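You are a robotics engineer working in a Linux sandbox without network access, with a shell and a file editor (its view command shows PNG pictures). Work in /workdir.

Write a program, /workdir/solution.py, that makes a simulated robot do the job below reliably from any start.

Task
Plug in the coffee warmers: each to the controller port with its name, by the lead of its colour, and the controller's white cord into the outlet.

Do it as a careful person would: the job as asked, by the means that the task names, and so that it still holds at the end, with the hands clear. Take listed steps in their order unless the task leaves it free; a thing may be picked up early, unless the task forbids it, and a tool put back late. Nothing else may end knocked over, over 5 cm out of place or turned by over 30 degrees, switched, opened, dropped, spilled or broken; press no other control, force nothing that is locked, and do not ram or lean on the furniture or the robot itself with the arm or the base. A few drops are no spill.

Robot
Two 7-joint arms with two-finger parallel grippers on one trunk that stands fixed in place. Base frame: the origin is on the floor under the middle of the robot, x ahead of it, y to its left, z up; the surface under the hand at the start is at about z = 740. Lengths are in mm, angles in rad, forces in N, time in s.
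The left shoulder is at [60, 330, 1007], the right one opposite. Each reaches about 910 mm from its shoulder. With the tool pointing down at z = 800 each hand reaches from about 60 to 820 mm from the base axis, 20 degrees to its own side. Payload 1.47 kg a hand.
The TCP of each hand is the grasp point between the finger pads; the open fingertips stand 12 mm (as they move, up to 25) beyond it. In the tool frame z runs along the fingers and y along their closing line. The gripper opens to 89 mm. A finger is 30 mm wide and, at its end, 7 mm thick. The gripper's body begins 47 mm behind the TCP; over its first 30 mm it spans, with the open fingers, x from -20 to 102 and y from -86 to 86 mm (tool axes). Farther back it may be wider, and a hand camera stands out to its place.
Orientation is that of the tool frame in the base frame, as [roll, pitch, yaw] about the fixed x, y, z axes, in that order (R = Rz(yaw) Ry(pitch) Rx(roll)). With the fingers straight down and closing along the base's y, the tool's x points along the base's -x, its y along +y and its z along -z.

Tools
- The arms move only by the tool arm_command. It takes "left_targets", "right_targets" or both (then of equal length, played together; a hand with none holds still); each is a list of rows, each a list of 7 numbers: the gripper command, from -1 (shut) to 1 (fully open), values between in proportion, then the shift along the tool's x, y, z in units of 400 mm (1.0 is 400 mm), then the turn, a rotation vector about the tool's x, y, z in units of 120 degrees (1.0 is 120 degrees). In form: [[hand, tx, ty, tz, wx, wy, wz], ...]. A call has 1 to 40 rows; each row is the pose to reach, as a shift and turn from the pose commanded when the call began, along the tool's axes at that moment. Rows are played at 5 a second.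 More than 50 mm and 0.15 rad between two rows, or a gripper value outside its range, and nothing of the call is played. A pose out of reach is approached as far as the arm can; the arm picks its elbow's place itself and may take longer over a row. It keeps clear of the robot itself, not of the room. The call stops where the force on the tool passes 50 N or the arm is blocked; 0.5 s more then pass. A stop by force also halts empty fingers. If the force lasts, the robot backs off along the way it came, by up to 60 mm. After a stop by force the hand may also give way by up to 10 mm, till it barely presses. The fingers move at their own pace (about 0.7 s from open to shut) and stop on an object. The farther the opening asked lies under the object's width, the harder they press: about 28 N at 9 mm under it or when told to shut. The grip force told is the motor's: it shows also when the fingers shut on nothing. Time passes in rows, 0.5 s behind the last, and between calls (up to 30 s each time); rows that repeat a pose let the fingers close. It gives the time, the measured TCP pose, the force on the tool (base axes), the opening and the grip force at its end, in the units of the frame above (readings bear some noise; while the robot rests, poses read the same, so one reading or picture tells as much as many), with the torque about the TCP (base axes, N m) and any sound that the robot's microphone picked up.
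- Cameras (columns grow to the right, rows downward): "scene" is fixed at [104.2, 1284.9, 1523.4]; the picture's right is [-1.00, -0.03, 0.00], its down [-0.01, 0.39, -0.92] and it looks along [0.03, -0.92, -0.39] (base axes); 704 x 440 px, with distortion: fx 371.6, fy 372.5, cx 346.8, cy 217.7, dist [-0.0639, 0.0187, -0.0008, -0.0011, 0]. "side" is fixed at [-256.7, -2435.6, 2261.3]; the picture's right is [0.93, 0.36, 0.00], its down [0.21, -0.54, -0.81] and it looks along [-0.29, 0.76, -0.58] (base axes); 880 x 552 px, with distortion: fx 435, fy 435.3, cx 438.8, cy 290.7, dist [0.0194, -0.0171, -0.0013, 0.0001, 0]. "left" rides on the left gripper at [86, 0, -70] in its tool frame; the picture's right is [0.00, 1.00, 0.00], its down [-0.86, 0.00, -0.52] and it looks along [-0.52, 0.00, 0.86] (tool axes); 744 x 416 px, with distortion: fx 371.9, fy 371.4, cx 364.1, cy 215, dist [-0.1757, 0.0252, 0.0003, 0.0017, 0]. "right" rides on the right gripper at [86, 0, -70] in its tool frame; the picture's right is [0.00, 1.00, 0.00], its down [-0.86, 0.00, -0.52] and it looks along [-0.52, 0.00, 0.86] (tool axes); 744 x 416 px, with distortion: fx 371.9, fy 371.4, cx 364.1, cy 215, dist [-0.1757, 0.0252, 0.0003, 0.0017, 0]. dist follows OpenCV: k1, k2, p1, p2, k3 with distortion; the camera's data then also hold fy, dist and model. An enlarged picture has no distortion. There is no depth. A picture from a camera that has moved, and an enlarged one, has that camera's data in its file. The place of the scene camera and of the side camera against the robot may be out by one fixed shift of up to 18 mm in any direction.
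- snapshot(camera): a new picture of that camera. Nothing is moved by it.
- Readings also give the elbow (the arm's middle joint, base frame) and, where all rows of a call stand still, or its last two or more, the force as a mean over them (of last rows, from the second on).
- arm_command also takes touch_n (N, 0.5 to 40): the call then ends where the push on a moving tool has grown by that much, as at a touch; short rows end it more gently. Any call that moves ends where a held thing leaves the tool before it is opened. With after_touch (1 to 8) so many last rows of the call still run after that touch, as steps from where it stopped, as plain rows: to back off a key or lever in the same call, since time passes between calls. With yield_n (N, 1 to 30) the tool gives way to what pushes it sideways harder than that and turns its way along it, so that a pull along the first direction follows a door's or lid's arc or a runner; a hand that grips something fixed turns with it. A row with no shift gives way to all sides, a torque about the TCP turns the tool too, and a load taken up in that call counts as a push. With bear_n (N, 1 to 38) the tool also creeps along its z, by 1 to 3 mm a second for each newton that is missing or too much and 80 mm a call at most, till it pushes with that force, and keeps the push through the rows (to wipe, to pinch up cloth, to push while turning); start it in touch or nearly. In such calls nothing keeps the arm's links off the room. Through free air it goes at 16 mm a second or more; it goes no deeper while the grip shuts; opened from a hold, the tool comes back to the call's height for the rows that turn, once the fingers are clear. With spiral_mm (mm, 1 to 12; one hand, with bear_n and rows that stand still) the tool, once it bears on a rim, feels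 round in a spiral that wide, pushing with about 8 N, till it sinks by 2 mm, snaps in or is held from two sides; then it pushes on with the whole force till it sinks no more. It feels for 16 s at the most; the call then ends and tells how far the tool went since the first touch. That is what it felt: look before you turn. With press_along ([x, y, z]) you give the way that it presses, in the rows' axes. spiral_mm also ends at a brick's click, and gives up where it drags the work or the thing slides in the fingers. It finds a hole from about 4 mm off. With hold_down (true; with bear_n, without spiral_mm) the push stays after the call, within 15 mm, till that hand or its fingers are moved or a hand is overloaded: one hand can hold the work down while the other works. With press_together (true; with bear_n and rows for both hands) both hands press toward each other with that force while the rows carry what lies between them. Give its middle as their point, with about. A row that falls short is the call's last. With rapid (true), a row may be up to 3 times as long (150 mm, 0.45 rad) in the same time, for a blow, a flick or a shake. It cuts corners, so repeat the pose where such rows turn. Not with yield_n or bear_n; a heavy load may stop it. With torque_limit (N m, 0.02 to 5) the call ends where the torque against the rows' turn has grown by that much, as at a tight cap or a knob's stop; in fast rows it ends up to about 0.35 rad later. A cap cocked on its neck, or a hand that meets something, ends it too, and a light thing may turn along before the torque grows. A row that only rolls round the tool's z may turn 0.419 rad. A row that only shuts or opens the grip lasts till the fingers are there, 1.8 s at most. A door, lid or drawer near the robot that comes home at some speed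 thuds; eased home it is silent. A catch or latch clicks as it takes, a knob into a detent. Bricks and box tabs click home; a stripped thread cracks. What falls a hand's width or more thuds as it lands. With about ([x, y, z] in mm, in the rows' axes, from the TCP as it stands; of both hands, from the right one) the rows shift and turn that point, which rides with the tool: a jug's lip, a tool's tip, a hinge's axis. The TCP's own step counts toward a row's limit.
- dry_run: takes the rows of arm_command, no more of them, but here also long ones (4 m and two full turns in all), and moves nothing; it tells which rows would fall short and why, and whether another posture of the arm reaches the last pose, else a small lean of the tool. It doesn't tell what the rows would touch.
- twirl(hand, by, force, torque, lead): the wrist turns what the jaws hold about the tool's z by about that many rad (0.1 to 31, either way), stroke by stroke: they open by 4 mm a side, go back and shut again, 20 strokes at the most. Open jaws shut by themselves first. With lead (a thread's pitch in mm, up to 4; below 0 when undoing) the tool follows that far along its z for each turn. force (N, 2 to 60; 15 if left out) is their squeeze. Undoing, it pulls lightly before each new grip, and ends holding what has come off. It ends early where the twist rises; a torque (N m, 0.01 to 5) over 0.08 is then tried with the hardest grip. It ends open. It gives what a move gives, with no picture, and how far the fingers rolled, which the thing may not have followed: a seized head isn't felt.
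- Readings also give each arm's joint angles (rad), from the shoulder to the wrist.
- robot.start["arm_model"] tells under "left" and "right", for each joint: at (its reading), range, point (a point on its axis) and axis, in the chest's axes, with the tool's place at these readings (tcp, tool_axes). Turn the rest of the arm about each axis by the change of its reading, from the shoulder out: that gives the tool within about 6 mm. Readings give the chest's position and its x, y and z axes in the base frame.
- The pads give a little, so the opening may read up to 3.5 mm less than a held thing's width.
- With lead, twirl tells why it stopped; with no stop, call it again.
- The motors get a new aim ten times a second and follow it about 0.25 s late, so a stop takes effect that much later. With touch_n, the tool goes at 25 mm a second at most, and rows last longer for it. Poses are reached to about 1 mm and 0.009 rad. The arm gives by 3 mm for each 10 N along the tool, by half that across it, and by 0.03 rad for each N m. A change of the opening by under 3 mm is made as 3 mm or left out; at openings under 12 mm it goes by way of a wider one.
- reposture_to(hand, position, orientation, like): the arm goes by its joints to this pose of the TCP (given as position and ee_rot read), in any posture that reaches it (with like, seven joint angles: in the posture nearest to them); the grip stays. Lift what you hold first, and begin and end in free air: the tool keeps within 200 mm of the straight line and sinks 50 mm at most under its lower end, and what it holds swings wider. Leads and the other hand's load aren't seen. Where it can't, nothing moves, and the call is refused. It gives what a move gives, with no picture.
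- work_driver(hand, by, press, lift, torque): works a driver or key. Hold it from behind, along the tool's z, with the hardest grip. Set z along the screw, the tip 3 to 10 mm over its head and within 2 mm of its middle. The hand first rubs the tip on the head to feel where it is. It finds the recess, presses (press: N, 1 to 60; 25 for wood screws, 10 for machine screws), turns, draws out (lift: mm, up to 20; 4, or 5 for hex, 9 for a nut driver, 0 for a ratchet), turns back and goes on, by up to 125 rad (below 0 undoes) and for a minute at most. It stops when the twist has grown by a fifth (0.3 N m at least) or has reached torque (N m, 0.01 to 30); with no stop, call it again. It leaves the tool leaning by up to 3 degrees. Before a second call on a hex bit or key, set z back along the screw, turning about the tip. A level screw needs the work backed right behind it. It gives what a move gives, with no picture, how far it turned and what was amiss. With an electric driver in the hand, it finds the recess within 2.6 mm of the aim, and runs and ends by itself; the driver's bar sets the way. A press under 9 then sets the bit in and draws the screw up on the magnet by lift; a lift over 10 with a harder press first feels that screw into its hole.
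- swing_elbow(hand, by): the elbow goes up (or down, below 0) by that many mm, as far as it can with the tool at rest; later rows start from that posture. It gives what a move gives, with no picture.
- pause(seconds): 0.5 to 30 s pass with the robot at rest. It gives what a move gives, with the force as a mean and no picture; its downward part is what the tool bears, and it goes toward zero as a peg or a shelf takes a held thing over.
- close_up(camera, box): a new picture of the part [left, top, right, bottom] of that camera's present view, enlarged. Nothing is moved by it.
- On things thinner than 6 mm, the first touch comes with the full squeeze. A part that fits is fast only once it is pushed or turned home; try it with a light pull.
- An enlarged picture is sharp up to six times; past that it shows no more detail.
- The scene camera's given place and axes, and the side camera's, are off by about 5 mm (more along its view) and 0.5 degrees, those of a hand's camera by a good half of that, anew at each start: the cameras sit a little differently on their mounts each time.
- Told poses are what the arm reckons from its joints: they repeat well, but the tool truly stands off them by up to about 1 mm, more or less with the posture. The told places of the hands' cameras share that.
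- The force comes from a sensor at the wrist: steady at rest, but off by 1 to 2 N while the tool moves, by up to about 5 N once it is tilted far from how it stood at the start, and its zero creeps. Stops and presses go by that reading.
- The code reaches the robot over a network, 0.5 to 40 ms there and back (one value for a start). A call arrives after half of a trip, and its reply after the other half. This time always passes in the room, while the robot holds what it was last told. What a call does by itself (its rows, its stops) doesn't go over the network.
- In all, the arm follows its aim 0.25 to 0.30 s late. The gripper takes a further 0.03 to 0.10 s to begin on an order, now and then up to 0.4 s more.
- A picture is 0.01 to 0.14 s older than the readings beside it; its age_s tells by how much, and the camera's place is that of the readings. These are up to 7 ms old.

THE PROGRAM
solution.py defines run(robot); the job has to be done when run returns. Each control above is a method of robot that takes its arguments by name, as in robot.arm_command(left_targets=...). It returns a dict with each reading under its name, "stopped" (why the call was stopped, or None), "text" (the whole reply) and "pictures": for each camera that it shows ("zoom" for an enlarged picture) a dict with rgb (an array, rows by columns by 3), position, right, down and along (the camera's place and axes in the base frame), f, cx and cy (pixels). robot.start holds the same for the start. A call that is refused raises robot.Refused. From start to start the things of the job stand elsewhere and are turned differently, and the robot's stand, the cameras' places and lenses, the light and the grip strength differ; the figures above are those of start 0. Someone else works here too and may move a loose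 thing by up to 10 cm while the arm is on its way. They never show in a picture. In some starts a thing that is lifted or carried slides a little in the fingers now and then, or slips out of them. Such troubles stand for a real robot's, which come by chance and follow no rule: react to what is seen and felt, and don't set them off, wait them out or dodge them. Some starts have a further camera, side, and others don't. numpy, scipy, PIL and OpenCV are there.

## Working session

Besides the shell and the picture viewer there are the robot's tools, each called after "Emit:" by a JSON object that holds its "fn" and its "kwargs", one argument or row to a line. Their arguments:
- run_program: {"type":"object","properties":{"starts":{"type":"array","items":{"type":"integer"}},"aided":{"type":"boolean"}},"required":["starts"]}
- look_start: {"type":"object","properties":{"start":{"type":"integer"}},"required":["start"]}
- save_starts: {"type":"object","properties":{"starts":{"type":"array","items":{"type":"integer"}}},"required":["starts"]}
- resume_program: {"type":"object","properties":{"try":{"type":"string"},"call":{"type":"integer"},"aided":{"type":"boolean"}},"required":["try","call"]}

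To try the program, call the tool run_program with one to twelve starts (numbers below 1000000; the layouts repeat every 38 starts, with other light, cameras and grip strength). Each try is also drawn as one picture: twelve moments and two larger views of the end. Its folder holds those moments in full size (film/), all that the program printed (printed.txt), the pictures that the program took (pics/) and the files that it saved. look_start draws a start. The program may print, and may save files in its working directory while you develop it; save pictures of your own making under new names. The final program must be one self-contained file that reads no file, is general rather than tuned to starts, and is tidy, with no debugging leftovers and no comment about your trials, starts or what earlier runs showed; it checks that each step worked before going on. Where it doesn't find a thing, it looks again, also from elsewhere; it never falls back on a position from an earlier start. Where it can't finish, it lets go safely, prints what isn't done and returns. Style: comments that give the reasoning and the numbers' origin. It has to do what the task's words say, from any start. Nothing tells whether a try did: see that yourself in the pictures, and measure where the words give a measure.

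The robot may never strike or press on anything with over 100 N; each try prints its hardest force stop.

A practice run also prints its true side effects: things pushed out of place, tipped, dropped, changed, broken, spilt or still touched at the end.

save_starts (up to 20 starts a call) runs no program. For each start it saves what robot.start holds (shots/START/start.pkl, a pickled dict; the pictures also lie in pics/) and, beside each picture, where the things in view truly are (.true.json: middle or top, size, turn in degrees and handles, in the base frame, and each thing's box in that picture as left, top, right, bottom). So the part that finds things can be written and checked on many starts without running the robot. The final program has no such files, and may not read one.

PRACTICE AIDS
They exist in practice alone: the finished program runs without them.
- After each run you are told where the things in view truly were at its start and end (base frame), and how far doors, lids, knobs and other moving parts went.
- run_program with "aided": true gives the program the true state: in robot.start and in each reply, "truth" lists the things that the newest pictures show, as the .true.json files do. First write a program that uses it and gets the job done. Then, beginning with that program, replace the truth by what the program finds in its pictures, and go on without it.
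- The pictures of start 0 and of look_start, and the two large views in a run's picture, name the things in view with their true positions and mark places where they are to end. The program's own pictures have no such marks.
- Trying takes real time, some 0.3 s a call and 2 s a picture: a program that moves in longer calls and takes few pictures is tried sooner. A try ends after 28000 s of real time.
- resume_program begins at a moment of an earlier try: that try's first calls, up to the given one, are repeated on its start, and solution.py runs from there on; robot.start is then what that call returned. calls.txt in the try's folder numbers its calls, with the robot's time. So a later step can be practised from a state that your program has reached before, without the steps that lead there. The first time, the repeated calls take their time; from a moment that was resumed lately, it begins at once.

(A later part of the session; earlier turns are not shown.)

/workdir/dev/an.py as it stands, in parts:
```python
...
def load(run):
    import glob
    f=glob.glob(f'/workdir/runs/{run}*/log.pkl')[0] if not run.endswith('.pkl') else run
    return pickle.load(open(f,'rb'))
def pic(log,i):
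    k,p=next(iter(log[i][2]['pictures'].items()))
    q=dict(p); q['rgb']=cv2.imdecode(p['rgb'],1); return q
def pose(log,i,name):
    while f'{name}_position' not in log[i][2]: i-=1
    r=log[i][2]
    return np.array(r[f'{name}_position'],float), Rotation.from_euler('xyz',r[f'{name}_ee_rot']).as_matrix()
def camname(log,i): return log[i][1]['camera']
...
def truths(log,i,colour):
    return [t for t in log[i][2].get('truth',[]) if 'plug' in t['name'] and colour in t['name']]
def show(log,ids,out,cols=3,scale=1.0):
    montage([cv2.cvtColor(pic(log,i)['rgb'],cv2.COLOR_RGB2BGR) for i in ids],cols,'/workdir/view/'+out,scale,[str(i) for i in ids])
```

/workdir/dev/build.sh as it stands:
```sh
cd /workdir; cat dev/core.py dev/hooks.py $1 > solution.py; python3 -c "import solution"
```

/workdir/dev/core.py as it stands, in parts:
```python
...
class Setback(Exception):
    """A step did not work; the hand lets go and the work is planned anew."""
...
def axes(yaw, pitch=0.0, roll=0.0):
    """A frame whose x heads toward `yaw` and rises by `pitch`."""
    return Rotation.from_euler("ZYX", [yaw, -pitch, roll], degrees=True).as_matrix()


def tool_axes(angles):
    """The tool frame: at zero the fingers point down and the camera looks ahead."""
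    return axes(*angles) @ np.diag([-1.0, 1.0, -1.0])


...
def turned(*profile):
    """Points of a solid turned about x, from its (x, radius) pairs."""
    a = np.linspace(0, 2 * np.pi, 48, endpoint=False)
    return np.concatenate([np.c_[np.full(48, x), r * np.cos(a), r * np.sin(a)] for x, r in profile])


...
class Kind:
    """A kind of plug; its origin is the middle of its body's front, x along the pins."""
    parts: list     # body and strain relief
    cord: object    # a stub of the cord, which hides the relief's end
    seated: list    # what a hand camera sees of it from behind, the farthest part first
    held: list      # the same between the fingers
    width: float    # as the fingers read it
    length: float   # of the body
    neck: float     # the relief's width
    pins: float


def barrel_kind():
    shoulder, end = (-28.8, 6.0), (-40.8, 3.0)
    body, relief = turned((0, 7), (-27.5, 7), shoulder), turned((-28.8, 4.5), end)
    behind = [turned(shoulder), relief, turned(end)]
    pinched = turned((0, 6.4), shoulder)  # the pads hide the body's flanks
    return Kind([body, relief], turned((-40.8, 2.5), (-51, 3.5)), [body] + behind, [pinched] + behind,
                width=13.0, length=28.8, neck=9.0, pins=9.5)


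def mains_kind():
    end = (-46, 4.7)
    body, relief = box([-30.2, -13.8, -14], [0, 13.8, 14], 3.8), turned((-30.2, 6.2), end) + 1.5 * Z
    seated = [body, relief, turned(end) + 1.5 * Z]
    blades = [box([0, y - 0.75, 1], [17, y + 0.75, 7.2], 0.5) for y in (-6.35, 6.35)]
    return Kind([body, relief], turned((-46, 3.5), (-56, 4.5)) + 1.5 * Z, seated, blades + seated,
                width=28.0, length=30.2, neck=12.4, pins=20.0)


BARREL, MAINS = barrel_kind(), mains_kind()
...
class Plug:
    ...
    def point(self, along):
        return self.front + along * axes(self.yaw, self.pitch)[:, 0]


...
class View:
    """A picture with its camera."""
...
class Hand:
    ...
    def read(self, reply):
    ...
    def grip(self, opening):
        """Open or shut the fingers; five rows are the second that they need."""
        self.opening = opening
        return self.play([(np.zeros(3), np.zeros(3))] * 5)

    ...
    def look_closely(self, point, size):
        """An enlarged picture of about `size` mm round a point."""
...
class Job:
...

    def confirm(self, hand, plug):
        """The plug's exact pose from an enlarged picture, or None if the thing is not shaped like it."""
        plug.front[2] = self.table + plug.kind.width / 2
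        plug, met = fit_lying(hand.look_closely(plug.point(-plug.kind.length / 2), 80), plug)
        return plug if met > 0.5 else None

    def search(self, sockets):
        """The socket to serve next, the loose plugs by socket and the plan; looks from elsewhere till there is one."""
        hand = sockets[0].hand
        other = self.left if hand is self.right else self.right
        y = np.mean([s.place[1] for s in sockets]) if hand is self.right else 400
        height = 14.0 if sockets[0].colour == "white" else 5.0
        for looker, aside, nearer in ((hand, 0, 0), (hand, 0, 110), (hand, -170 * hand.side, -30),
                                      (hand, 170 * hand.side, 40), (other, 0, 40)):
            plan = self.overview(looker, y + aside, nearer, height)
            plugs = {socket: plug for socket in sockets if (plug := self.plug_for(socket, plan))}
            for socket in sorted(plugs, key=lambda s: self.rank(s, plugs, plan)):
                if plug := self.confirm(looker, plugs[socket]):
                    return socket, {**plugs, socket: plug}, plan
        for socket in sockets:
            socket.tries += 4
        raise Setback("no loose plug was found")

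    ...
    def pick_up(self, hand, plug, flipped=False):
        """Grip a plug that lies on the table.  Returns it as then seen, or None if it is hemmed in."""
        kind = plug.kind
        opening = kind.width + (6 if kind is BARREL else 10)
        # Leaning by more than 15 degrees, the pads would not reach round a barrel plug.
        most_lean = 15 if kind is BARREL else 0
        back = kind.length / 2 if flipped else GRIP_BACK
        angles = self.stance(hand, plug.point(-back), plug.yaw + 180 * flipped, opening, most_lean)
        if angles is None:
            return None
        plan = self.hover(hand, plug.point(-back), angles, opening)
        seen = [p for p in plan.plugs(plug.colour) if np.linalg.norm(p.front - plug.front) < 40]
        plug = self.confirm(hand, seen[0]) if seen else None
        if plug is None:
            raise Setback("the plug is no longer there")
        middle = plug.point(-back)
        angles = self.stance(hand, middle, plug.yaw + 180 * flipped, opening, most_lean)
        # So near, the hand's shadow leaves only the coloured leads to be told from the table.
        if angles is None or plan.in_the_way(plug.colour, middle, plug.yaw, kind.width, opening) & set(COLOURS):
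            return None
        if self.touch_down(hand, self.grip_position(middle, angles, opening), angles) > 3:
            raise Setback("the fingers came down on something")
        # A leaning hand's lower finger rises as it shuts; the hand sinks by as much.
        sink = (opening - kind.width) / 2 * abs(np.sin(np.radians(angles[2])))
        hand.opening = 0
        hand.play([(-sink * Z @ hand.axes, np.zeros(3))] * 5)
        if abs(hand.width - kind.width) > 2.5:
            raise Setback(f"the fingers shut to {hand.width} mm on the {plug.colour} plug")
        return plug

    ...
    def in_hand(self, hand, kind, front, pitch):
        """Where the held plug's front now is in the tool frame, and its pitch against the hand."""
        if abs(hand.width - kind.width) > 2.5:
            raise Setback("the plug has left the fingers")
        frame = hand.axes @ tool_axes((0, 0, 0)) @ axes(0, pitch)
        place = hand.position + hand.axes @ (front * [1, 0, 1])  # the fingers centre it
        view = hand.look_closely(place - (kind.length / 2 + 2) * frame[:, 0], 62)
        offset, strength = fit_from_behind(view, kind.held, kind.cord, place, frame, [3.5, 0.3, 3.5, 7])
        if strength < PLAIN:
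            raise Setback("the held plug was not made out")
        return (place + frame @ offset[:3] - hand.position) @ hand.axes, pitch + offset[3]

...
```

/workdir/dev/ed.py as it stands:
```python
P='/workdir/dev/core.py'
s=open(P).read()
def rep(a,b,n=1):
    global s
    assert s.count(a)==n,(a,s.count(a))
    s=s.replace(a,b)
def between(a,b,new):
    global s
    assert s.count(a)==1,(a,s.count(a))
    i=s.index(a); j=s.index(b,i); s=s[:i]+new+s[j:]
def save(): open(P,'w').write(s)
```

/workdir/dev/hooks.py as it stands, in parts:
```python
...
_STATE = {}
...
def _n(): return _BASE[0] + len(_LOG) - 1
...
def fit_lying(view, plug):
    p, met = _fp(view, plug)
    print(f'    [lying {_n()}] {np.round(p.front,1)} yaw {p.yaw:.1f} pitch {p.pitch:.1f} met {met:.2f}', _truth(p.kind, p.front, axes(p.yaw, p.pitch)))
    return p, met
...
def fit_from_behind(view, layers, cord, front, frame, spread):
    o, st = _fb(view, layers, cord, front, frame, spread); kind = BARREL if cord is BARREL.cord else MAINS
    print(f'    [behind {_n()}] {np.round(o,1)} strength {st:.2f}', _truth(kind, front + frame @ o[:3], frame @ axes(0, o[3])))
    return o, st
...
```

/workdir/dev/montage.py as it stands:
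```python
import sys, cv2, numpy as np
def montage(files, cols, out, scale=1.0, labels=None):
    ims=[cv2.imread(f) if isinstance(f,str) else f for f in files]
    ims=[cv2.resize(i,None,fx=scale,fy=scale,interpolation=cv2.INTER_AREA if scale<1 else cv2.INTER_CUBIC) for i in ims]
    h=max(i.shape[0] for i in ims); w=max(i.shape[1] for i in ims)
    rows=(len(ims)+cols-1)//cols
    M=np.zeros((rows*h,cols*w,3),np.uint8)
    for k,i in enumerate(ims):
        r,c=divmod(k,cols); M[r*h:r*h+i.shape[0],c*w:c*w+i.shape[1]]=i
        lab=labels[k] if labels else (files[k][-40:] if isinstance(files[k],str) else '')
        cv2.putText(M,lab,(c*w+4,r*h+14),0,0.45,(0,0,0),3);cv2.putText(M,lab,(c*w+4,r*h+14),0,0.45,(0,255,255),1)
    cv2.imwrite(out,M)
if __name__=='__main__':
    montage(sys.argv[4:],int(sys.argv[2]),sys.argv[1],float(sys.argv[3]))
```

```bash
cd /workdir && echo ==4; grep -B12 -A22 "setback" runs/014_start4/trace.txt | cut -c1-190; echo ==6; grep -B8 -A8 "setback" runs/014_start6/trace.txt | cut -c1-190; echo ==11; grep -B14 -A12 "setback" runs/014_start11/trace.txt | cut -c1-190
```

```text
==4
    [behind 367] [ 2.2 -0.   0.7  0.3] strength 0.52 err [-1.7  0.4  0.3] tilt 91
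    standoff the controller's DECAF port 0.2
    [connect 375]
[call 375]
      rank white gap 118 y -344 yaw -2 [0.0, 1.0, 0.0, 0.0] 
    [lying 380] [ 600.5 -344.1  755.6] yaw -0.9 pitch 1.7 met 0.97 err [-0.5  0.1  1.3] tilt 90
the outlet: white plug at [ 600. -344.], heading -1
    [lying 384] [ 599.1 -343.5  755.3] yaw -1.1 pitch -0.3 met 0.85 err [-1.9  0.7  1.3] tilt 90
    [touch 391] -1.5 angles [-1.1  0.   0. ]
    [behind 397] [  2.5  -0.1 -11.5  13.3] strength 0.36 err [-1.1  0.2  0.8] tilt 104
    held at [-24.2  -0.1  21.2] pitch 13.3
    [lay_down 397]
setback: the white plug did not go in and was laid down
[call 401]
      rank white gap 134 y -325 yaw -4 [0.0, 1.0, 0.0, 0.0] 
    [lying 406] [ 584.9 -327.1  755.8] yaw -5.8 pitch 1.5 met 0.97 err [-1.   0.1  1.5] tilt 90
the outlet: white plug at [ 585. -327.], heading -6
    [lying 410] [ 583.4 -326.3  755.3] yaw -5.3 pitch -0.3 met 0.85 err [-2.6  0.6  1.3] tilt 90
    [touch 416] -1.2 angles [-5.3  0.   0. ]
    [behind 422] [ 1.6  0.2 -1.3  0.3] strength 0.40 err [-0.6  0.4  0.2] tilt 91
    held at [-23.1   0.2  11.2] pitch 0.3
    push 8.3/-1 8.2/5 9.4/7 11.4/6 12.3/9 13.4/11 13.9/15 15.6/18 16.1/22 19.4/16*(0.0,-0.2) 20.5/21 20.2/1
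    [behind 441] [5.8 0.  1.3 1. ] strength 0.30 err [-1.5  0.3  1. ] tilt 91
    standoff the outlet -0.4
    [behind 443] [ 5.8 -0.1  1.4  0.9] strength 0.30 err [-1.4  0.2  1.2] tilt 91
    standoff the outlet -0.6
all seven plugs are in
[cpu] 18 pics 82
==6
    [behind 330] [2.6 0.4 0.8 1.1] strength 0.58 err [-1.1 -0.9  1.4] tilt 92
    standoff the controller's DECAF port -0.2
    [connect 338]
[call 338]
      rank white gap 83 y -293 yaw 5 [0.0, 1.0, 0.0, 0.0] 
    [lying 343] [ 584.4 -291.3  755.6] yaw 5.0 pitch 0.8 met 0.98 err [-3.7 -1.1  1.4] tilt 90
the outlet: white plug at [ 584. -291.], heading 5
    [lying 347] [ 596.3 -289.4  755.2] yaw 8.1 pitch -1.4 met 0.29 err [ 8.3 -1.4  1.7] tilt 90
setback: the plug is no longer there
[call 347]
      rank white gap 83 y -293 yaw 5 [0.0, 1.0, 0.0, 0.0] 
    [lying 352] [ 584.4 -291.2  755.6] yaw 5.0 pitch 0.8 met 0.98 err [-3.6 -1.   1.4] tilt 90
the outlet: white plug at [ 584. -291.], heading 5
    [lying 356] [ 585.2 -291.6  755.2] yaw 5.2 pitch -1.5 met 0.85 err [-2.9 -1.5  1.5] tilt 90
    [touch 363] -0.5 angles [ 5.2  0.  -0. ]
    [behind 369] [ 1.5  0.2 -1.1  0.1] strength 0.39 err [-1.  -1.2 -0.1] tilt 90
    held at [-23.7   0.2  11.4] pitch 0.1
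==11
[call 43]
      rank green gap 51 y -39 yaw -88 [0.0, 1.0, 0.0, 0.0] 
      rank blue gap 70 y -107 yaw -82 [0.0, 1.0, 2.0, 0.0] 
      rank orange gap 172 y -91 yaw -81 [0.0, 1.0, 3.0, 0.0] 
    [lying 48] [600.6 -61.  745. ] yaw -88.8 pitch -0.5 met 0.93 err [ 0.3 -0.7 -0.9] tilt 90
the controller's REGULAR port: green plug at [601. -61.], heading -89
    [lying 52] [602.1 -61.6 744.8] yaw -88.9 pitch -1.7 met 0.88 err [ 0.9  0.8 -0.8] tilt 90
    [touch 60] -1.2 angles [-88.9   0.   15. ]
    [behind 66] [-3.8  0.1  4.2 -1. ] strength 0.45 err [-3.4  0.1  3. ] tilt 90
    held at [-18.4   0.1  19.4] pitch -1.0
    push -2.9/-0 -2.8/4 -0.8/6 -0.0/8 0.7/10 1.2/12 1.7/16 1.3/3 1.5/3 1.5/1
    [behind 82] [-1.1  0.1  1.   0.9] strength 0.43 err [-4.  -0.6  3. ] tilt 93
    held at [-17.4   0.1  18.4] pitch -0.1
    [lay_down 82]
setback: the green plug did not go in and was laid down
[call 86]
      rank green gap 252 y -2 yaw -28 [0.0, 1.0, 0.0, 0.0] 
      rank blue gap 70 y -107 yaw -80 [0.0, 1.0, 0.0, 0.0] 
      rank orange gap 172 y -92 yaw -82 [0.0, 1.0, 3.0, 0.0] 
    [lying 91] [418.6 -12.  745.1] yaw -28.8 pitch -1.0 met 0.98 err [-0.3 -1.8 -0.7] tilt 90
the controller's REGULAR port: green plug at [419. -12.], heading -29
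    [lying 95] [419.7 -11.3 744.9] yaw -28.9 pitch -2.0 met 0.98 err [ 0.3 -0.6 -0.5] tilt 90
    [touch 102] -0.1 angles [-28.9   0.    0. ]
    [behind 108] [ 0.9 -0.3  1.3  1.3] strength 0.44 err [-0.1  0.1 -0.7] tilt 91
    held at [-22.7  -0.3  18.6] pitch 1.3
    push 2.3/-1 2.4/3 2.8/7 3.3/9 4.3/12 4.6/14 5.3/17 5.7/20 7.8/18 9.9/18*(-0.3,0.4) 9.9/21 9.7/7 9.7/3 9.7/2
    [behind 127] [ 1.9  0.3  0.4 -1.4] strength 0.50 err [-1.6  0.3  0.1] tilt 90
```

```bash
cd /workdir && for s in 2 4 5 6 7 8 10 11; do echo "== $s"; grep -E "standoff" runs/014_start$s/trace.txt | awk '{printf "%s ", $NF}'; echo; grep -E "^    push" runs/014_start$s/trace.txt | cut -c1-170; done
```

```text
== 2
0.9 0.4 0.2 0.4 0.1 0.2 0.1 0.7 0.3 0.2 0.1 0.3 -0.7 -0.8 
    push -1.1/0 -1.0/5 1.4/4 2.9/6 3.7/8 4.4/10 5.9/9 7.8/11*(-0.1,1.2) 7.9/12 7.9/16 8.0/20 7.5/7 7.5/4 7.6/2
    push 1.2/-1 1.6/2 3.0/4 4.0/7 4.5/8 5.4/12 6.1/14 7.8/12 9.8/12*(-0.5,0.7) 10.2/17 10.2/21 10.0/5 10.2/0
    push 0.8/-0 2.5/3 4.1/5 4.9/7 5.4/8 6.1/11 7.8/11 9.2/12*(-0.4,0.9) 10.3/14 10.3/18 10.4/24 10.2/6 10.1/2 10.2/0
    push 3.9/1 4.1/5 5.0/7 6.2/9 7.2/10 8.6/11 10.7/11*(0.0,-0.7) 10.7/17 10.7/22 10.5/3 10.6/3 10.5/1
    push 2.6/-0 2.8/4 3.6/7 4.8/10 5.3/12 5.6/15 6.1/18 6.5/19 10.0/16*(0.4,-0.2) 10.9/20 10.9/25 10.7/4 10.7/4 10.7/2 10.8/1
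    push 0.7/0 2.1/3 2.9/5 3.3/8 4.5/9 5.4/14 5.8/17 9.2/12*(0.1,0.2) 10.2/14 10.3/21 10.0/6 9.9/2
    push 7.4/-2 8.2/3 9.5/6 10.4/6 12.1/6 13.2/9 14.4/12 15.5/15 16.1/18 17.0/21 19.9/16*(-0.0,-0.3) 21.0/17 21.1/21 20.9/6 20.8/2 20.8/3 20.7/3 20.7/0
== 4
0.4 0.2 -0.1 0.6 0.2 0.4 0.6 0.5 0.4 -0.7 0.1 0.2 -0.4 -0.6 
    push 1.0/-1 1.7/1 3.4/4 4.2/5 5.4/8 6.0/10 8.8/9*(0.4,0.8) 9.8/9 10.1/16 10.2/22 9.8/2
    push 0.7/0 1.2/3 2.2/5 2.7/8 3.7/9 4.8/13 5.3/16 8.0/12*(0.1,1.0) 9.3/13 9.5/17 9.5/22 9.0/6 9.0/2 9.1/2
    push -0.0/-0 0.9/2 2.1/5 2.7/8 3.8/10 4.8/14 5.2/16 8.2/13*(0.0,0.9) 9.3/13 9.3/19 9.4/23 9.2/4 9.3/2
    push 2.9/0 3.3/4 4.4/6 5.3/9 5.8/11 6.9/15 9.2/12 11.0/15*(-0.6,-0.2) 11.0/18 11.1/24 10.9/4 10.9/2 10.8/1
    push 3.3/-1 3.3/2 3.9/7 5.2/10 5.7/13 6.1/15 6.8/19 9.6/15*(-0.2,-0.4) 10.5/17 10.6/21 10.5/5 10.4/2 10.5/2 10.5/1
    push 2.9/-0 3.0/4 3.8/7 4.9/9 5.8/13 6.4/17 9.1/13 10.7/15*(0.1,-0.1) 10.7/19 11.0/25 10.6/5 10.4/2
    push 8.3/-1 8.2/5 9.4/7 11.4/6 12.3/9 13.4/11 13.9/15 15.6/18 16.1/22 19.4/16*(0.0,-0.2) 20.5/21 20.2/1
== 5
0.8 0.7 -0.4 0.1 0.5 0.1 0.2 -0.3 0.0 -0.3 -0.3 -0.7 -0.4 -0.3 
    push 0.5/0 0.9/3 1.6/5 2.9/8 3.4/10 4.1/13 4.6/16 7.7/13*(1.0,0.8) 8.7/13 8.8/18 8.9/22 8.4/6 8.5/3 8.6/1
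    push 0.5/-1 0.9/2 1.8/5 2.7/8 3.7/10 4.0/12 4.7/16 5.2/19 5.5/21 8.9/15*(0.3,0.6) 9.5/21 9.3/5 9.3/3 9.4/-1
    push 0.1/0 1.4/2 2.4/5 3.1/7 4.2/9 5.1/12 5.6/15 9.1/11*(0.7,1.0) 9.6/16 9.7/17 9.8/22 9.6/7 9.5/-1
    push 1.6/-0 2.1/5 2.5/6 3.6/11 4.2/11 4.6/14 5.0/17 5.5/20 6.1/23 9.8/19*(-0.3,-0.2) 9.8/23 9.6/5 9.5/2 9.6/1
    push 4.4/-1 4.4/3 4.7/6 5.8/10 6.3/11 7.6/12 9.4/12*(0.1,-0.8) 10.6/14 10.6/19 10.7/24 10.5/7 10.5/3 10.5/2
    push 2.1/-0 2.5/5 3.0/7 4.2/10 4.9/14 5.4/16 8.1/14 10.0/16*(0.1,-0.0) 10.0/20 10.0/25 9.8/5 9.7/2
    push 5.3/0 6.7/2 7.8/6 8.7/8 10.9/7 11.5/9 12.6/11 13.1/15 13.7/18 14.5/20 15.2/22 19.1/18*(0.5,0.0) 19.7/22 19.6/3 19.5/1
== 6
0.6 0.1 -0.2 0.8 -0.1 -0.1 0.2 0.1 0.8 -0.2 1.3 -0.2 0.1 0.2 
    push 0.9/1 2.1/2 3.1/4 4.0/7 4.8/9 6.0/9 7.7/10 9.1/10*(-0.3,0.3) 9.2/15 9.2/20 9.4/23 8.9/6 8.8/4 8.9/1
    push 0.9/1 1.8/3 2.7/6 3.3/8 3.8/10 4.7/14 5.1/17 6.6/18 7.9/18 9.3/20*(-0.6,1.1) 9.3/25 9.0/6 9.0/2
    push 0.5/2 1.5/2 2.7/4 3.8/6 4.8/8 5.3/10 7.8/10 9.2/10*(-0.7,1.2) 9.7/14 9.7/16 9.7/21 9.6/6 9.6/1
    push 3.6/0 3.6/3 4.0/7 5.2/10 5.5/12 5.9/14 6.6/17 7.0/19 10.8/16*(-0.2,-0.9) 10.9/20 10.9/24 10.7/6 10.8/2
    push 1.2/-0 2.0/2 3.0/4 4.0/8 4.8/9 5.7/13 6.1/16 9.0/14 9.9/14*(0.6,0.6) 10.4/19 10.5/24 10.0/7 10.1/2 10.2/2
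    push 1.7/-0 2.4/2 3.7/5 4.6/8 5.6/11 6.1/14 6.5/17 10.4/10*(-0.1,-0.6) 10.7/15 10.8/22 10.5/3 10.7/2 10.6/-1
    push 7.4/-2 7.7/3 8.6/5 9.7/7 11.4/7 13.1/9 13.7/12 14.3/14 15.5/16 16.2/20 19.2/18*(-0.1,-0.6) 20.5/17 20.6/21 20.5/5 20.3/2 20.2/4 20.2/-1
== 7
-0.2 -0.9 -0.4 0.6 0.1 0.0 0.3 0.2 0.6 -0.7 -0.0 -0.1 0.3 0.2 
    push 0.6/0 1.6/3 2.2/5 3.2/8 4.0/8 4.7/13 5.5/16 5.9/18 8.9/13*(-0.3,0.7) 9.8/18 9.9/22 9.6/2
    push 1.4/-0 2.2/3 3.3/6 3.9/8 5.2/11 5.7/14 6.1/17 6.9/21 9.8/17*(0.1,0.4) 10.6/20 10.4/2
    push 2.7/-1 2.9/5 3.5/6 4.9/10 5.1/12 5.5/16 6.4/19 8.7/17 10.3/17*(0.1,0.3) 10.7/22 10.5/3 10.7/2
    push 2.6/-1 2.7/1 4.4/4 5.4/5 6.5/8 8.4/9 10.6/9*(-0.3,-0.5) 10.9/13 10.9/19 10.9/22 10.7/2 10.8/1
    push 3.2/-1 4.4/2 5.3/4 6.3/6 7.7/9 9.2/10 11.1/10*(0.1,-0.3) 12.3/11 12.4/17 12.4/22 12.1/5 12.1/0
    push 3.7/-0 4.0/2 5.4/4 6.7/8 7.5/11 8.3/13 10.3/13 11.9/13*(0.1,-1.0) 12.4/17 12.5/23 12.3/3 12.4/2 12.3/3 12.4/-2
    push 9.0/-2 8.9/4 9.7/7 12.1/6 12.7/9 13.9/12 14.7/16 15.4/17 16.1/20 16.6/24 21.1/18*(-0.3,-0.6) 21.2/18 21.3/25 21.0/6 20.9/2 20.9/3 20.9/2 20.9/-0
== 8
0.3 -0.2 -0.1 0.4 1.1 0.6 0.6 0.5 0.4 0.2 -0.2 -0.2 0.2 0.2 
    push 0.3/-0 1.0/3 2.2/4 2.7/6 3.8/9 4.5/13 4.8/14 7.7/12 9.0/12*(-0.3,0.8) 9.5/17 9.5/22 9.2/5 9.2/1
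    push 1.1/1 2.3/3 3.2/5 3.5/7 4.7/10 5.3/12 5.7/15 9.1/12*(0.2,0.6) 10.4/14 10.4/20 10.5/23 10.3/4 10.2/2 10.2/0
    push 1.3/-0 2.8/2 4.0/4 5.1/7 6.0/10 6.4/11 8.5/12 10.2/11*(-0.2,0.3) 10.8/16 10.7/20 10.6/6 10.5/2
    push 4.8/-2 4.7/5 5.6/7 6.2/9 6.6/12 7.9/16 8.3/18 10.7/15*(0.0,-0.6) 12.5/17 12.6/20 12.2/7 12.1/3 12.1/-0
    push 4.2/0 4.4/4 5.4/7 6.2/8 6.8/12 7.9/16 11.0/11*(0.2,-0.7) 12.1/14 12.1/18 12.2/24 12.0/4 11.9/2
    push 4.6/-1 4.5/5 5.5/6 6.7/9 7.4/12 10.9/9*(0.3,-0.1) 11.4/11 11.4/18 11.4/24 11.2/2 11.1/2 11.1/1
    push 1.5/-0 3.3/1 5.0/3 7.2/1 8.3/2 9.4/7 11.8/6 13.0/10 13.3/11 14.7/14 15.9/18 17.8/14 19.5/16*(-0.3,0.1) 19.8/22 19.5/1
== 10
1.7 1.4 -0.2 1.0 1.6 1.7 0.7 1.0 0.1 0.0 0.5 -1.3 0.6 0.3 
    push -0.1/0 1.0/3 2.5/6 3.1/7 3.5/9 4.0/12 4.9/15 5.8/17 8.8/12*(0.4,0.3) 9.1/17 9.1/22 8.9/5 8.9/1
    push 0.8/-0 2.2/1 3.9/4 4.9/6 5.5/7 6.2/10 7.9/10 10.0/10*(-0.6,-0.0) 10.4/14 10.4/20 10.4/23 10.2/4 10.3/-0
    push 4.5/-1 4.9/5 5.7/6 6.9/9 8.2/9 10.2/8*(1.2,0.6) 10.7/12 10.8/20 10.6/0
    push 3.4/0 3.5/4 4.5/7 5.5/10 6.0/13 6.3/15 7.3/20 9.9/16*(0.0,-0.4) 11.4/17 11.4/22 11.3/4 11.4/1
    push 2.7/-0 3.8/2 4.8/4 6.0/7 7.1/9 9.2/9 10.9/9*(-0.3,-0.9) 11.4/15 11.4/21 11.1/3 11.2/-0
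    push 1.2/-0 2.1/3 3.2/5 3.8/8 5.0/10 5.7/14 6.4/17 10.3/13*(-0.6,-0.3) 10.5/17 10.6/23 10.3/3 10.2/2
    push 8.6/0 9.0/5 9.8/7 12.0/7 13.1/10 14.0/11 14.5/15 15.6/18 16.5/21 17.0/24 20.8/18*(0.4,-0.4) 21.0/24 20.8/1
== 11
0.8 0.8 -0.3 -0.3 -0.2 -0.1 -0.3 0.5 0.1 1.0 0.1 -0.1 -0.2 -0.0 
    push -2.9/-0 -2.8/4 -0.8/6 -0.0/8 0.7/10 1.2/12 1.7/16 1.3/3 1.5/3 1.5/1
    push 2.3/-1 2.4/3 2.8/7 3.3/9 4.3/12 4.6/14 5.3/17 5.7/20 7.8/18 9.9/18*(-0.3,0.4) 9.9/21 9.7/7 9.7/3 9.7/2
    push 3.9/-1 3.9/2 4.1/6 5.1/8 5.6/11 6.0/14 6.7/16 9.1/15 10.3/15*(-0.1,0.0) 10.5/20 10.6/24 10.4/4 10.4/3 10.4/2 10.4/2
    push 3.1/-0 3.5/5 3.9/6 4.6/8 5.7/12 6.2/14 6.8/16 10.3/15*(0.4,0.4) 10.9/15 10.9/21 10.7/4 10.6/2 10.7/1
    push 2.6/-2 2.4/3 3.4/6 4.2/10 5.3/14 5.7/16 8.5/12*(-0.2,-0.2) 9.5/14 9.5/20 9.6/24 9.5/6 9.4/2 9.4/0
    push 3.6/-0 3.4/4 4.8/7 5.2/9 6.2/13 7.0/16 10.0/12*(-0.0,-1.1) 10.8/15 10.8/19 10.8/27 10.6/5 10.6/0
    push 3.0/-1 2.9/4 3.6/7 4.7/9 5.6/13 6.0/15 8.5/13 10.3/14*(0.0,-0.7) 10.3/19 10.3/23 10.1/4 10.1/3 10.2/3 10.2/-0
    push 7.0/1 7.1/4 8.6/3 9.4/5 10.7/8 12.8/8 14.1/11 14.8/13 15.2/16 16.4/18 17.2/22 20.6/17*(0.1,-0.9) 21.3/19 21.5/25 21.2/6 21.1/2 21.1/2 21.1/-1
```

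```bash
cd /workdir && cat > /tmp/s.py <<'E'
from an import *
L=load('014_start11'); show(L,[51,66,82,108],'a.png',2)
for i in (52,60,61,62,63,64,65,66,82): print(i,L[i][0],[ (t['centre'],t['tilt']) for t in truths(L,i,'green') if t['centre'][1]<200], L[i][2].get('right_position'), L[i][2].get('right_grip_width'))
E
dev/py /tmp/s.py
```

```text
52 close_up [([601.0, -45.0, 746.0], 90)] None None
60 arm_command [([601.0, -45.0, 746.0], 90)] [595.7, -39.6, 767.7] 18.8
61 arm_command [([602.0, -45.0, 747.0], 90)] [595.8, -39.5, 767.7] 13.6
62 arm_command [([602.0, -45.0, 758.0], 90)] [595.7, -39.8, 779.1] 13.6
63 arm_command [([571.0, -45.0, 801.0], 90)] [565.1, -40.1, 821.9] 13.6
64 arm_command [([579.0, 9.0, 800.0], 90)] [573.7, 8.4, 822.2] 13.9
65 arm_command [([602.0, 8.0, 780.0], 90)] [595.9, 8.0, 802.2] 13.9
66 close_up [([602.0, 8.0, 780.0], 90)] None None
82 close_up [([602.0, 7.0, 778.0], 93)] None None
```

View /workdir/view/a.png

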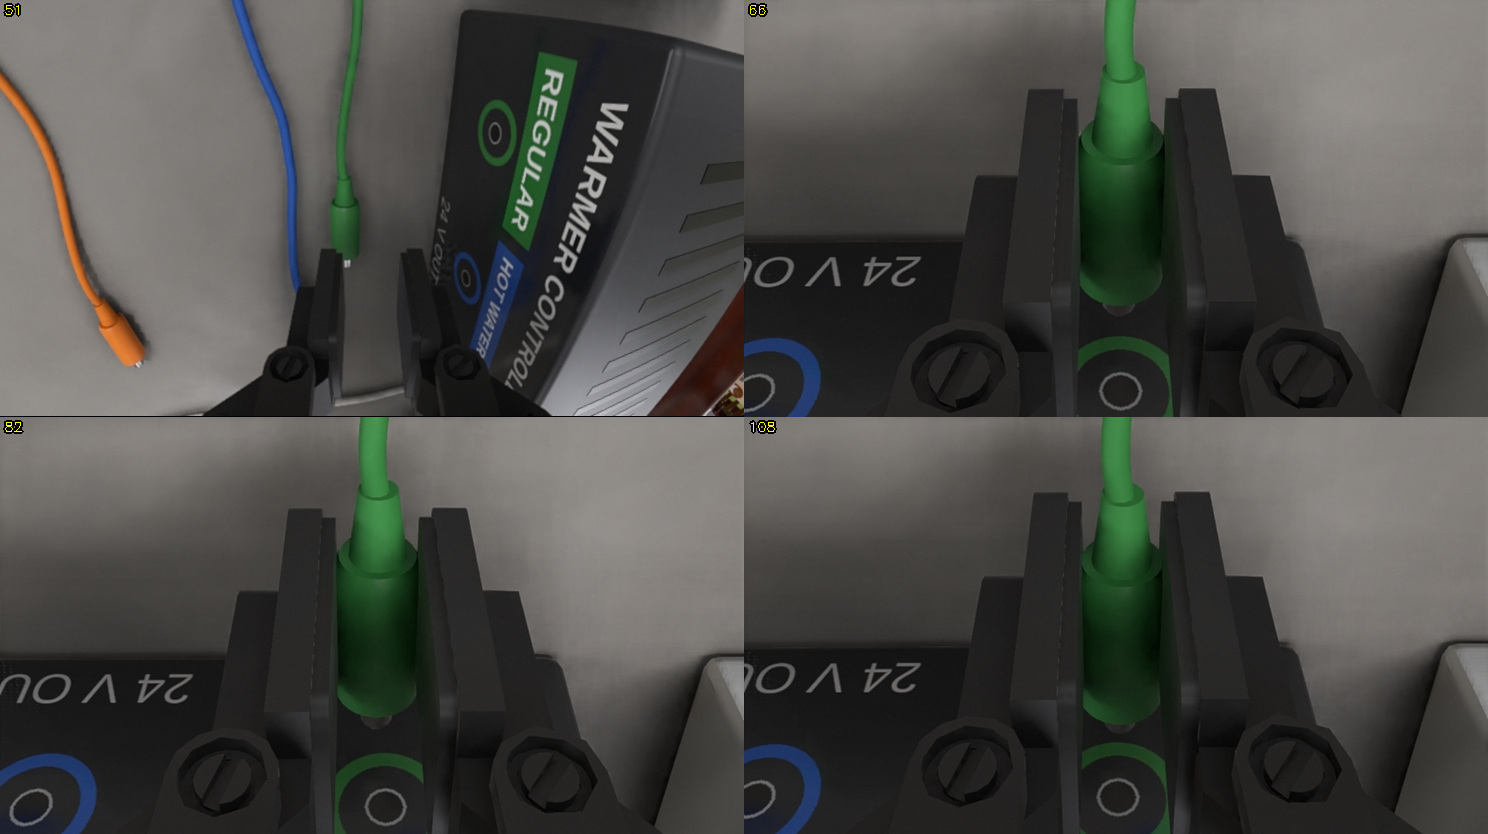

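```bash
cd /workdir && cat > dev/held.py <<'E'
from an import *
import re, glob, pickle, os
def num(s): return np.array([float(x) for x in s.split()])
def dataset(pattern):
    D=[]
    for d in sorted(glob.glob(f'/workdir/runs/{pattern}')):
        if not os.path.exists(d+'/trace.txt'): continue
        L=pickle.load(open(d+'/log.pkl','rb')); st=pickle.load(open(d+'/states.pkl','rb')); s=st[min(st)]
        T=open(d+'/trace.txt').read()
        for m in re.finditer(r'\[behind (\d+)\] \[(.*?)\].*\n\s+held at \[(.*?)\] pitch (\S+)',T):
            i=int(m[1]); o=num(m[2]); f=num(m[3]); pitch=float(m[4])-o[3]
            n=camname(L,i); p,R=pose(L,i,n); h=s['hands'][n]; w=L[i-1][2][n+'_grip_width']
            kind=MAINS if w>20 else BARREL
            ts=[t for t in L[i][2].get('truth',[]) or [] if 'plug' in t['name']]
            if not ts: continue
            t=min(ts,key=lambda t:np.linalg.norm(p-t['centre']))
            D.append(dict(name=f'{os.path.basename(d)}:{i}',view=View(pic(L,i),R@np.array(h['camera_shift']),h['gains']),p=p,R=R,w=w,mains=w>20,prior=np.array([f[0]+o[0],0,f[2]+o[2]]),pitch=pitch,t=t,hand=n))
    return D
def err(d,layers,spread=(3.5,0.3,3.5,7)):
    kind=MAINS if d['mains'] else BARREL
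    frame=d['R']@tool_axes((0,0,0))@axes(0,d['pitch']); place=d['p']+d['R']@d['prior']
    o,s=fit_from_behind(d['view'],layers,kind.cord,place,frame,np.array(spread))
    fr=frame@axes(0,o[3]); c=place+frame@o[:3]+fr[:,0]*(-13 if d['mains'] else -15.7)
    pit=np.degrees(np.arcsin(fr[2,0]))
    return np.r_[c-d['t']['centre'],pit,d['t']['tilt']-90,s]
E
cat > /tmp/s.py <<'E'
from held import *
from multiprocessing import Pool
D=[d for d in dataset('01[34]_*') if not d['mains']]
def f(i):
    d=D[i]; sh=(-28.8,6.0)
    return [err(d,[turned((0,r),sh)]+BARREL.held[1:]) for r in (6.4,d['w']/2-0.1)]+[err(d,[turned((0,d['w']/2-0.1),(-27.5,d['w']/2-0.1),sh)]+BARREL.held[1:]),err(d,[turned((0,d['w']/2),sh)]+BARREL.held[1:])]
cv2.setNumThreads(1)
with Pool(os.cpu_count()) as P: E=np.array(P.map(f,range(len(D))))
print(len(D),os.cpu_count(),np.percentile([d['w'] for d in D],[0,10,50,90,100]))
for k in range(E.shape[1]): print(k,E[:,k].mean(0),E[:,k].std(0),abs(E[:,k,2]-E[:,k,2].mean()).max())
for d,e in zip(D,E):
    if d['w']>13.3 or abs(e[:,2]).max()>1.3: print(d['name'],d['w'],d['prior'],e[:,[0,2]].ravel())
E
time dev/py /tmp/s.py
```

```text
85 2 [12.7  12.7  12.8  13.22 14.  ]
0 [-0.14  0.13  0.02  0.89  0.46  0.45] [0.79 0.52 0.89 1.18 1.2  0.03] 2.982737525879247
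1 [-0.26  0.13  0.15  0.95  0.46  0.45] [0.57 0.52 0.7  1.2  1.2  0.04] 1.6595133808869833
2 [ 0.88  0.13 -0.87  1.66  0.46  0.43] [0.77 0.51 0.92 1.43 1.2  0.03] 2.9651933240579864
3 [ 0.03  0.13 -0.18  0.87  0.46  0.45] [0.54 0.52 0.67 1.2  1.2  0.03] 1.675266662330154
013_start3:64 12.9 [-22.1   0.   20.4] [ 0.47 -0.84  0.29 -0.66  1.38 -1.62  0.45 -0.87]
013_start3:121 13.6 [-21.9   0.   19.7] [-0.45  0.31  0.57 -0.78  1.28 -1.41  0.69 -0.99]
013_start3:155 12.9 [-22.5   0.   19.8] [ 0.51 -1.42  0.2  -1.11  1.27 -2.05  0.37 -1.32]
013_start3:192 13.6 [-22.8   0.   22.9] [-2.1   2.35 -1.01  1.18  1.4  -0.89 -0.55  0.75]
013_start3:229 12.9 [-21.8   0.   19.1] [ 0.27 -0.72  0.03 -0.47  1.77 -1.92  0.36 -0.83]
013_start9:150 12.8 [-22.1   0.   18.9] [-0.13 -0.82 -0.52 -0.41  0.85 -1.54 -0.13 -0.82]
014_start10:100 12.8 [-22.5   0.   20.3] [ 0.15 -0.94 -0.08 -0.66  0.77 -1.4   0.15 -0.94]
014_start10:141 12.8 [-22.2   0.   19. ] [-0.65 -1.33 -0.83 -1.08  0.26 -2.02 -0.65 -1.33]
014_start10:180 12.8 [-22.    0.   19.5] [ 0.36 -1.01  0.29 -0.89  1.52 -1.92  0.36 -1.01]
014_start10:218 12.8 [-21.9   0.   19. ] [-0.64 -0.95 -0.88 -0.68  0.45 -1.86 -0.64 -0.95]
014_start10:258 12.8 [-22.3   0.   18.7] [-0.63 -1.09 -0.97 -0.74  0.25 -1.81 -0.63 -1.09]
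014_start11:66 13.9 [-22.2   0.   23.6] [-3.23  3.   -0.8   0.37  3.18 -3.38 -0.47 -0.  ]
014_start11:82 13.6 [-18.5   0.   19.4] [-3.94  2.95 -2.25  1.19  1.2  -1.97 -1.29  0.24]
014_start11:108 12.8 [-21.8   0.   19.9] [-0.07 -0.78 -0.43 -0.38  1.01 -1.71 -0.07 -0.78]
014_start11:150 12.8 [-22.6   0.   19.7] [ 0.18 -1.34 -0.04 -1.06  1.39 -2.35  0.18 -1.34]
014_start11:192 12.8 [-22.4   0.   19.6] [ 0.6  -0.82  0.46 -0.62  1.74 -1.78  0.6  -0.82]
014_start11:235 13.3 [-21.4   0.   20.7] [ 0.02 -0.13  0.42 -0.64  1.78 -1.95  0.67 -0.95]
014_start11:275 12.8 [-22.8   0.   19.7] [ 0.7  -1.47  0.23 -0.94  1.11 -1.81  0.7  -1.47]
014_start11:313 12.8 [-22.    0.   19.7] [ 0.17 -1.01 -0.13 -0.68  0.99 -1.73  0.17 -1.01]
014_start2:78 13.7 [-21.3   0.   22. ] [-1.58  1.6  -0.21  0.11  0.52 -0.55  0.14 -0.29]
014_start2:213 12.8 [-21.6   0.   19.8] [-0.06 -1.36 -0.25 -1.08  0.75 -2.01 -0.06 -1.36]
014_start2:272 13.1 [-22.1   0.   19.7] [ 0.04 -0.57  0.23 -0.77  1.48 -1.88  0.45 -1.04]
014_start4:295 12.7 [-22.1   0.   19.2] [ 0.05  0.75 -0.52  1.35  0.41  0.55 -0.17  0.97]
014_start4:333 12.7 [-22.1   0.   19.2] [-0.16  0.9  -0.6   1.36  0.27  0.62 -0.36  1.08]
014_start6:65 13.5 [-22.4   0.   22.3] [-0.9   1.74 -0.    0.77  2.36 -1.37  0.39  0.33]
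014_start6:106 14.0 [-22.8   0.   22.8] [-1.2   2.25  0.63  0.27  3.1  -1.94  0.89 -0.07]
014_start7:90 13.1 [-22.1   0.   20.6] [-0.39 -0.47 -0.25 -0.63  1.24 -1.98  0.13 -1.03]
014_start7:150 12.9 [-21.5   0.   19.7] [ 0.16 -0.93 -0.12 -0.63  1.25 -1.9   0.15 -0.95]
014_start7:307 12.9 [-21.6   0.   19.2] [ 0.77 -1.77  0.51 -1.51  1.37 -2.2   0.86 -1.85]
014_start7:344 12.9 [-21.8   0.   19.6] [ 1.06 -0.91  1.14 -0.95  3.29 -3.83  1.17 -1.05]
014_start8:142 12.9 [-21.5   0.   19.3] [ 1.67 -0.08  1.41  0.13  3.2  -1.43  1.77 -0.23]
014_start8:182 12.9 [-21.7   0.   19.4] [-0.45 -0.42 -0.62 -0.23  0.62 -1.36 -0.21 -0.68]
014_start8:224 12.9 [-22.1   0.   19.3] [-0.06 -0.81 -0.35 -0.51  1.21 -1.93  0.09 -0.97]
real	1m2.430s
user	1m49.878s
sys	0m8.037s
```

```bash
cd /workdir && cat > /tmp/e.py <<'E'
from ed import *
rep('''    held: list      # the same between the fingers
''','''    held: object    # the same between fingers that stand so far apart
''')
rep('''    pinched = turned((0, 6.4), shoulder)  # the pads hide the body's flanks
    return Kind([body, relief], turned((-40.8, 2.5), (-51, 3.5)), [body] + behind, [pinched] + behind,
''','''    return Kind([body, relief], turned((-40.8, 2.5), (-51, 3.5)), [body] + behind,
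                lambda gap: [turned((0, gap / 2), shoulder)] + behind,  # the pads hide the body's flanks
''')
rep('seated, blades + seated,','seated, lambda gap: blades + seated,')
rep('fit_from_behind(view, kind.held, kind.cord,','fit_from_behind(view, kind.held(hand.width), kind.cord,')
between('    def confirm(self, hand, plug):','    def search(','''    def confirm(self, hand, *guesses):
        """A plug's exact pose from an enlarged picture, or None if the thing is not shaped like it."""
        kind = guesses[0].kind
        for guess in guesses:
            guess.front[2] = self.table + kind.width / 2
        view = hand.look_closely(guesses[0].point(-kind.length / 2), 80)
        plug, met = max((fit_lying(view, guess) for guess in guesses), key=lambda fit: fit[1])
        return plug if met > 0.5 else None

''')
rep('''        plug = self.confirm(hand, seen[0]) if seen else None
''','''        plug = self.confirm(hand, *seen, plug)
''')
save()
E
dev/py /tmp/e.py && cat > dev/inject.py <<'E'

# dev-only fault injection: open the fingers on the way
_rng = np.random.default_rng(int(_tm.time()))
_dropped = {}
_ins = Job.insert
def _insert(s, socket, plug, plan):
    n = _dropped[socket] = _dropped.get(socket, 0) + 1
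    hand = socket.hand
    if n <= (3 if socket.kind is MAINS else 1):
        when = _rng.choice([2, 3, 3, 4]); count = [0]; mv = hand.move
        def move(position, angles=None, step=35.0):
            count[0] += 1
            if count[0] < when: return mv(position, angles, step)
            share = _rng.uniform(0.4, 1.0); a = hand.angles if angles is None else np.array(angles, float)
            mv(hand.position + share * (position - hand.position), hand.angles + share * (a - hand.angles), step)
            print(f'    [inject {_n()}] drop in move {when} at', np.round(hand.position))
            hand.grip(socket.kind.width + 6); hand.grip(0)
            print('      truth', [(t['name'], t['centre'], t['yaw'], t['tilt']) for t in _STATE.get('truth', []) if 'plug' in t['name'] and socket.colour in t['name']])
            raise Setback('injected drop')
        hand.move = move
        try: return _ins(s, socket, plug, plan)
        finally: del hand.move
    return _ins(s, socket, plug, plan)
Job.insert = _insert
E
sh dev/build.sh dev/inject.py && python3 -c "import solution"
```

```text
(no output)
```

Emit:
{"fn": "run_program", "kwargs": {
  "starts": [38,39,41,47],
  "aided": true
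}}

```text
start 38: the program ran to its end; ended at 694 s after 529 calls; force stops 0; side effects: none; picture: runs/015_start38/film.png
truly, at the start (base frame, mm): green lead middle [572.0, 193.0, 743.0]; green plug middle [573.0, 507.0, 746.0], turned -6.0 degrees; green plug middle [573.0, -121.0, 746.0], turned -172.0 degrees; orange lead middle [445.0, 160.0, 743.0]; orange plug middle [472.0, 475.0, 746.0], turned -20.0 degrees; orange plug middle [419.0, -155.0, 746.0], turned 177.0 degrees; blue lead middle [626.0, 156.0, 743.0]; blue plug middle [646.0, 467.0, 746.0], turned -12.0 degrees; blue plug middle [607.0, -156.0, 746.0], turned 180.0 degrees; white mains cord middle [625.0, -221.0, 746.0]; white mains plug middle [608.0, -288.0, 754.0], turned -86.0 degrees
truly, at the end (base frame, mm): green lead middle [573.0, 228.0, 755.0]; green plug middle [684.0, 475.0, 780.0], turned -50.0 degrees; green plug middle [685.0, 8.0, 779.0], turned -180.0 degrees; orange lead middle [563.0, 101.0, 758.0]; orange plug middle [685.0, 315.0, 780.0], turned -81.0 degrees; orange plug middle [685.0, -128.0, 780.0], turned -145.0 degrees; blue lead middle [557.0, 107.0, 754.0]; blue plug middle [685.0, 155.0, 780.0], turned -84.0 degrees; blue plug middle [685.0, -60.0, 780.0], turned -134.0 degrees; white mains cord middle [649.0, -213.0, 770.0]; white mains plug middle [687.0, -275.0, 809.0], turned -90.0 degrees; red knob middle [535.0, -485.0, 754.0], turned -90.0 degrees; black chute middle [555.0, -565.0, 759.0], turned -90.0 degrees; catch pan middle [648.0, -425.0, 751.0], turned -90.0 degrees
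setback: injected drop
setback: injected drop
setback: injected drop
setback: injected drop
setback: injected drop
setback: injected drop
setback: injected drop
setback: injected drop
setback: injected drop
all seven plugs are in
[cpu] 18 pics 102

start 39: the program ran to its end; ended at 696 s after 538 calls; force stops 0; side effects: none; picture: runs/015_start39/film.png
truly, at the start (base frame, mm): green lead middle [401.0, 154.0, 743.0]; green plug middle [435.0, 465.0, 746.0], turned -9.0 degrees; green plug middle [367.0, -158.0, 746.0], turned 178.0 degrees; orange lead middle [496.0, 274.0, 743.0]; orange plug middle [501.0, 590.0, 746.0], turned -16.0 degrees; orange plug middle [493.0, -42.0, 746.0], turned -179.0 degrees; blue lead middle [538.0, 250.0, 743.0]; blue plug middle [541.0, 562.0, 746.0], turned -8.0 degrees; blue plug middle [535.0, -61.0, 746.0], turned -177.0 degrees; white mains cord middle [580.0, -148.0, 746.0]; white mains plug middle [574.0, -201.0, 754.0], turned -89.0 degrees
truly, at the end (base frame, mm): green lead middle [520.0, 291.0, 756.0]; green plug middle [635.0, 525.0, 780.0], turned 51.0 degrees; green plug middle [635.0, 58.0, 780.0], turned -163.0 degrees; orange lead middle [507.0, 141.0, 754.0]; orange plug middle [635.0, 365.0, 780.0], turned -109.0 degrees; orange plug middle [635.0, -78.0, 780.0], turned -143.0 degrees; blue lead middle [507.0, 154.0, 755.0]; blue plug middle [635.0, 205.0, 780.0], turned 59.0 degrees; blue plug middle [635.0, -10.0, 780.0], turned 172.0 degrees; white mains cord middle [599.0, -167.0, 770.0]; white mains plug middle [637.0, -225.0, 809.0], turned -90.0 degrees; red knob middle [485.0, -435.0, 754.0], turned -90.0 degrees; black chute middle [505.0, -515.0, 759.0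], turned -90.0 degrees; catch pan middle [598.0, -375.0, 751.0], turned -90.0 degrees; wheel housing middle [605.0, -515.0, 760.0], turned -90.0 degrees
setback: injected drop
setback: injected drop
setback: injected drop
setback: injected drop
setback: injected drop
setback: injected drop
setback: injected drop
setback: injected drop
setback: injected drop
all seven plugs are in
[cpu] 17 pics 103

start 41: the program ran to its end; ended at 768 s after 564 calls; force stops 0; side effects: none; picture: runs/015_start41/film.png
truly, at the start (base frame, mm): green lead middle [466.0, -4.0, 743.0]; green plug middle [498.0, 308.0, 746.0], turned -8.0 degrees; green plug middle [436.0, -317.0, 746.0], turned 179.0 degrees; orange lead middle [564.0, 103.0, 743.0]; orange plug middle [538.0, 418.0, 746.0], turned -11.0 degrees; orange plug middle [591.0, -212.0, 746.0], turned -173.0 degrees; blue lead middle [644.0, 142.0, 743.0]; blue plug middle [658.0, 453.0, 746.0], turned -10.0 degrees; blue plug middle [631.0, -169.0, 746.0], turned -179.0 degrees; white mains cord middle [624.0, -331.0, 746.0]; white mains plug middle [601.0, -414.0, 754.0], turned -93.0 degrees
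truly, at the end (base frame, mm): green lead middle [570.0, 140.0, 755.0]; green plug middle [685.0, 375.0, 780.0], turned -132.0 degrees; green plug middle [685.0, -92.0, 779.0], turned -171.0 degrees; orange lead middle [557.0, -9.0, 755.0]; orange plug middle [685.0, 215.0, 780.0], turned -62.0 degrees; orange plug middle [685.0, -228.0, 780.0], turned -157.0 degrees; blue lead middle [558.0, 6.0, 752.0]; blue plug middle [685.0, 55.0, 780.0], turned -86.0 degrees; blue plug middle [685.0, -160.0, 780.0], turned -147.0 degrees; white mains cord middle [649.0, -313.0, 769.0]; white mains plug middle [687.0, -375.0, 809.0], turned -90.0 degrees; red knob middle [535.0, -585.0, 754.0], turned -90.0 degrees
setback: injected drop
setback: injected drop
setback: injected drop
    [hook 246] blue
setback: injected drop
setback: injected drop
setback: injected drop
setback: injected drop
setback: injected drop
setback: injected drop
all seven plugs are in
[cpu] 19 pics 108

start 47: the program ran to its end; ended at 797 s after 611 calls; force stops 0; side effects: none; picture: runs/015_start47/film.png
truly, at the start (base frame, mm): green lead middle [397.0, -73.0, 743.0]; green plug middle [435.0, 238.0, 746.0], turned -9.0 degrees; green plug middle [359.0, -385.0, 746.0], turned 177.0 degrees; orange lead middle [466.0, 74.0, 743.0]; orange plug middle [434.0, 389.0, 746.0], turned 135.0 degrees; orange plug middle [475.0, -241.0, 746.0], turned 161.0 degrees; blue lead middle [528.0, 26.0, 743.0]; blue plug middle [539.0, 337.0, 746.0], turned -10.0 degrees; blue plug middle [519.0, -286.0, 746.0], turned 169.0 degrees; white mains cord middle [581.0, -346.0, 746.0]; white mains plug middle [578.0, -387.0, 754.0], turned -84.0 degrees
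truly, at the end (base frame, mm): green lead middle [521.0, 90.0, 756.0]; green plug middle [634.0, 325.0, 780.0], turned 160.0 degrees; green plug middle [635.0, -142.0, 780.0], turned -169.0 degrees; orange lead middle [508.0, -59.0, 756.0]; orange plug middle [634.0, 166.0, 781.0], turned -140.0 degrees; orange plug middle [635.0, -278.0, 780.0], turned 174.0 degrees; blue lead middle [505.0, -51.0, 753.0]; blue plug middle [635.0, 5.0, 780.0], turned -5.0 degrees; blue plug middle [635.0, -210.0, 780.0], turned -143.0 degrees; white mains cord middle [599.0, -369.0, 770.0]; white mains plug middle [638.0, -425.0, 809.0], turned -90.0 degrees
setback: injected drop
setback: injected drop
    [draw_out 291] green
setback: injected drop
    [press_home 363]
setback: injected drop
    [press_home 452]
setback: injected drop
setback: injected drop
setback: injected drop
all seven plugs are in
[cpu] 20 pics 106
```

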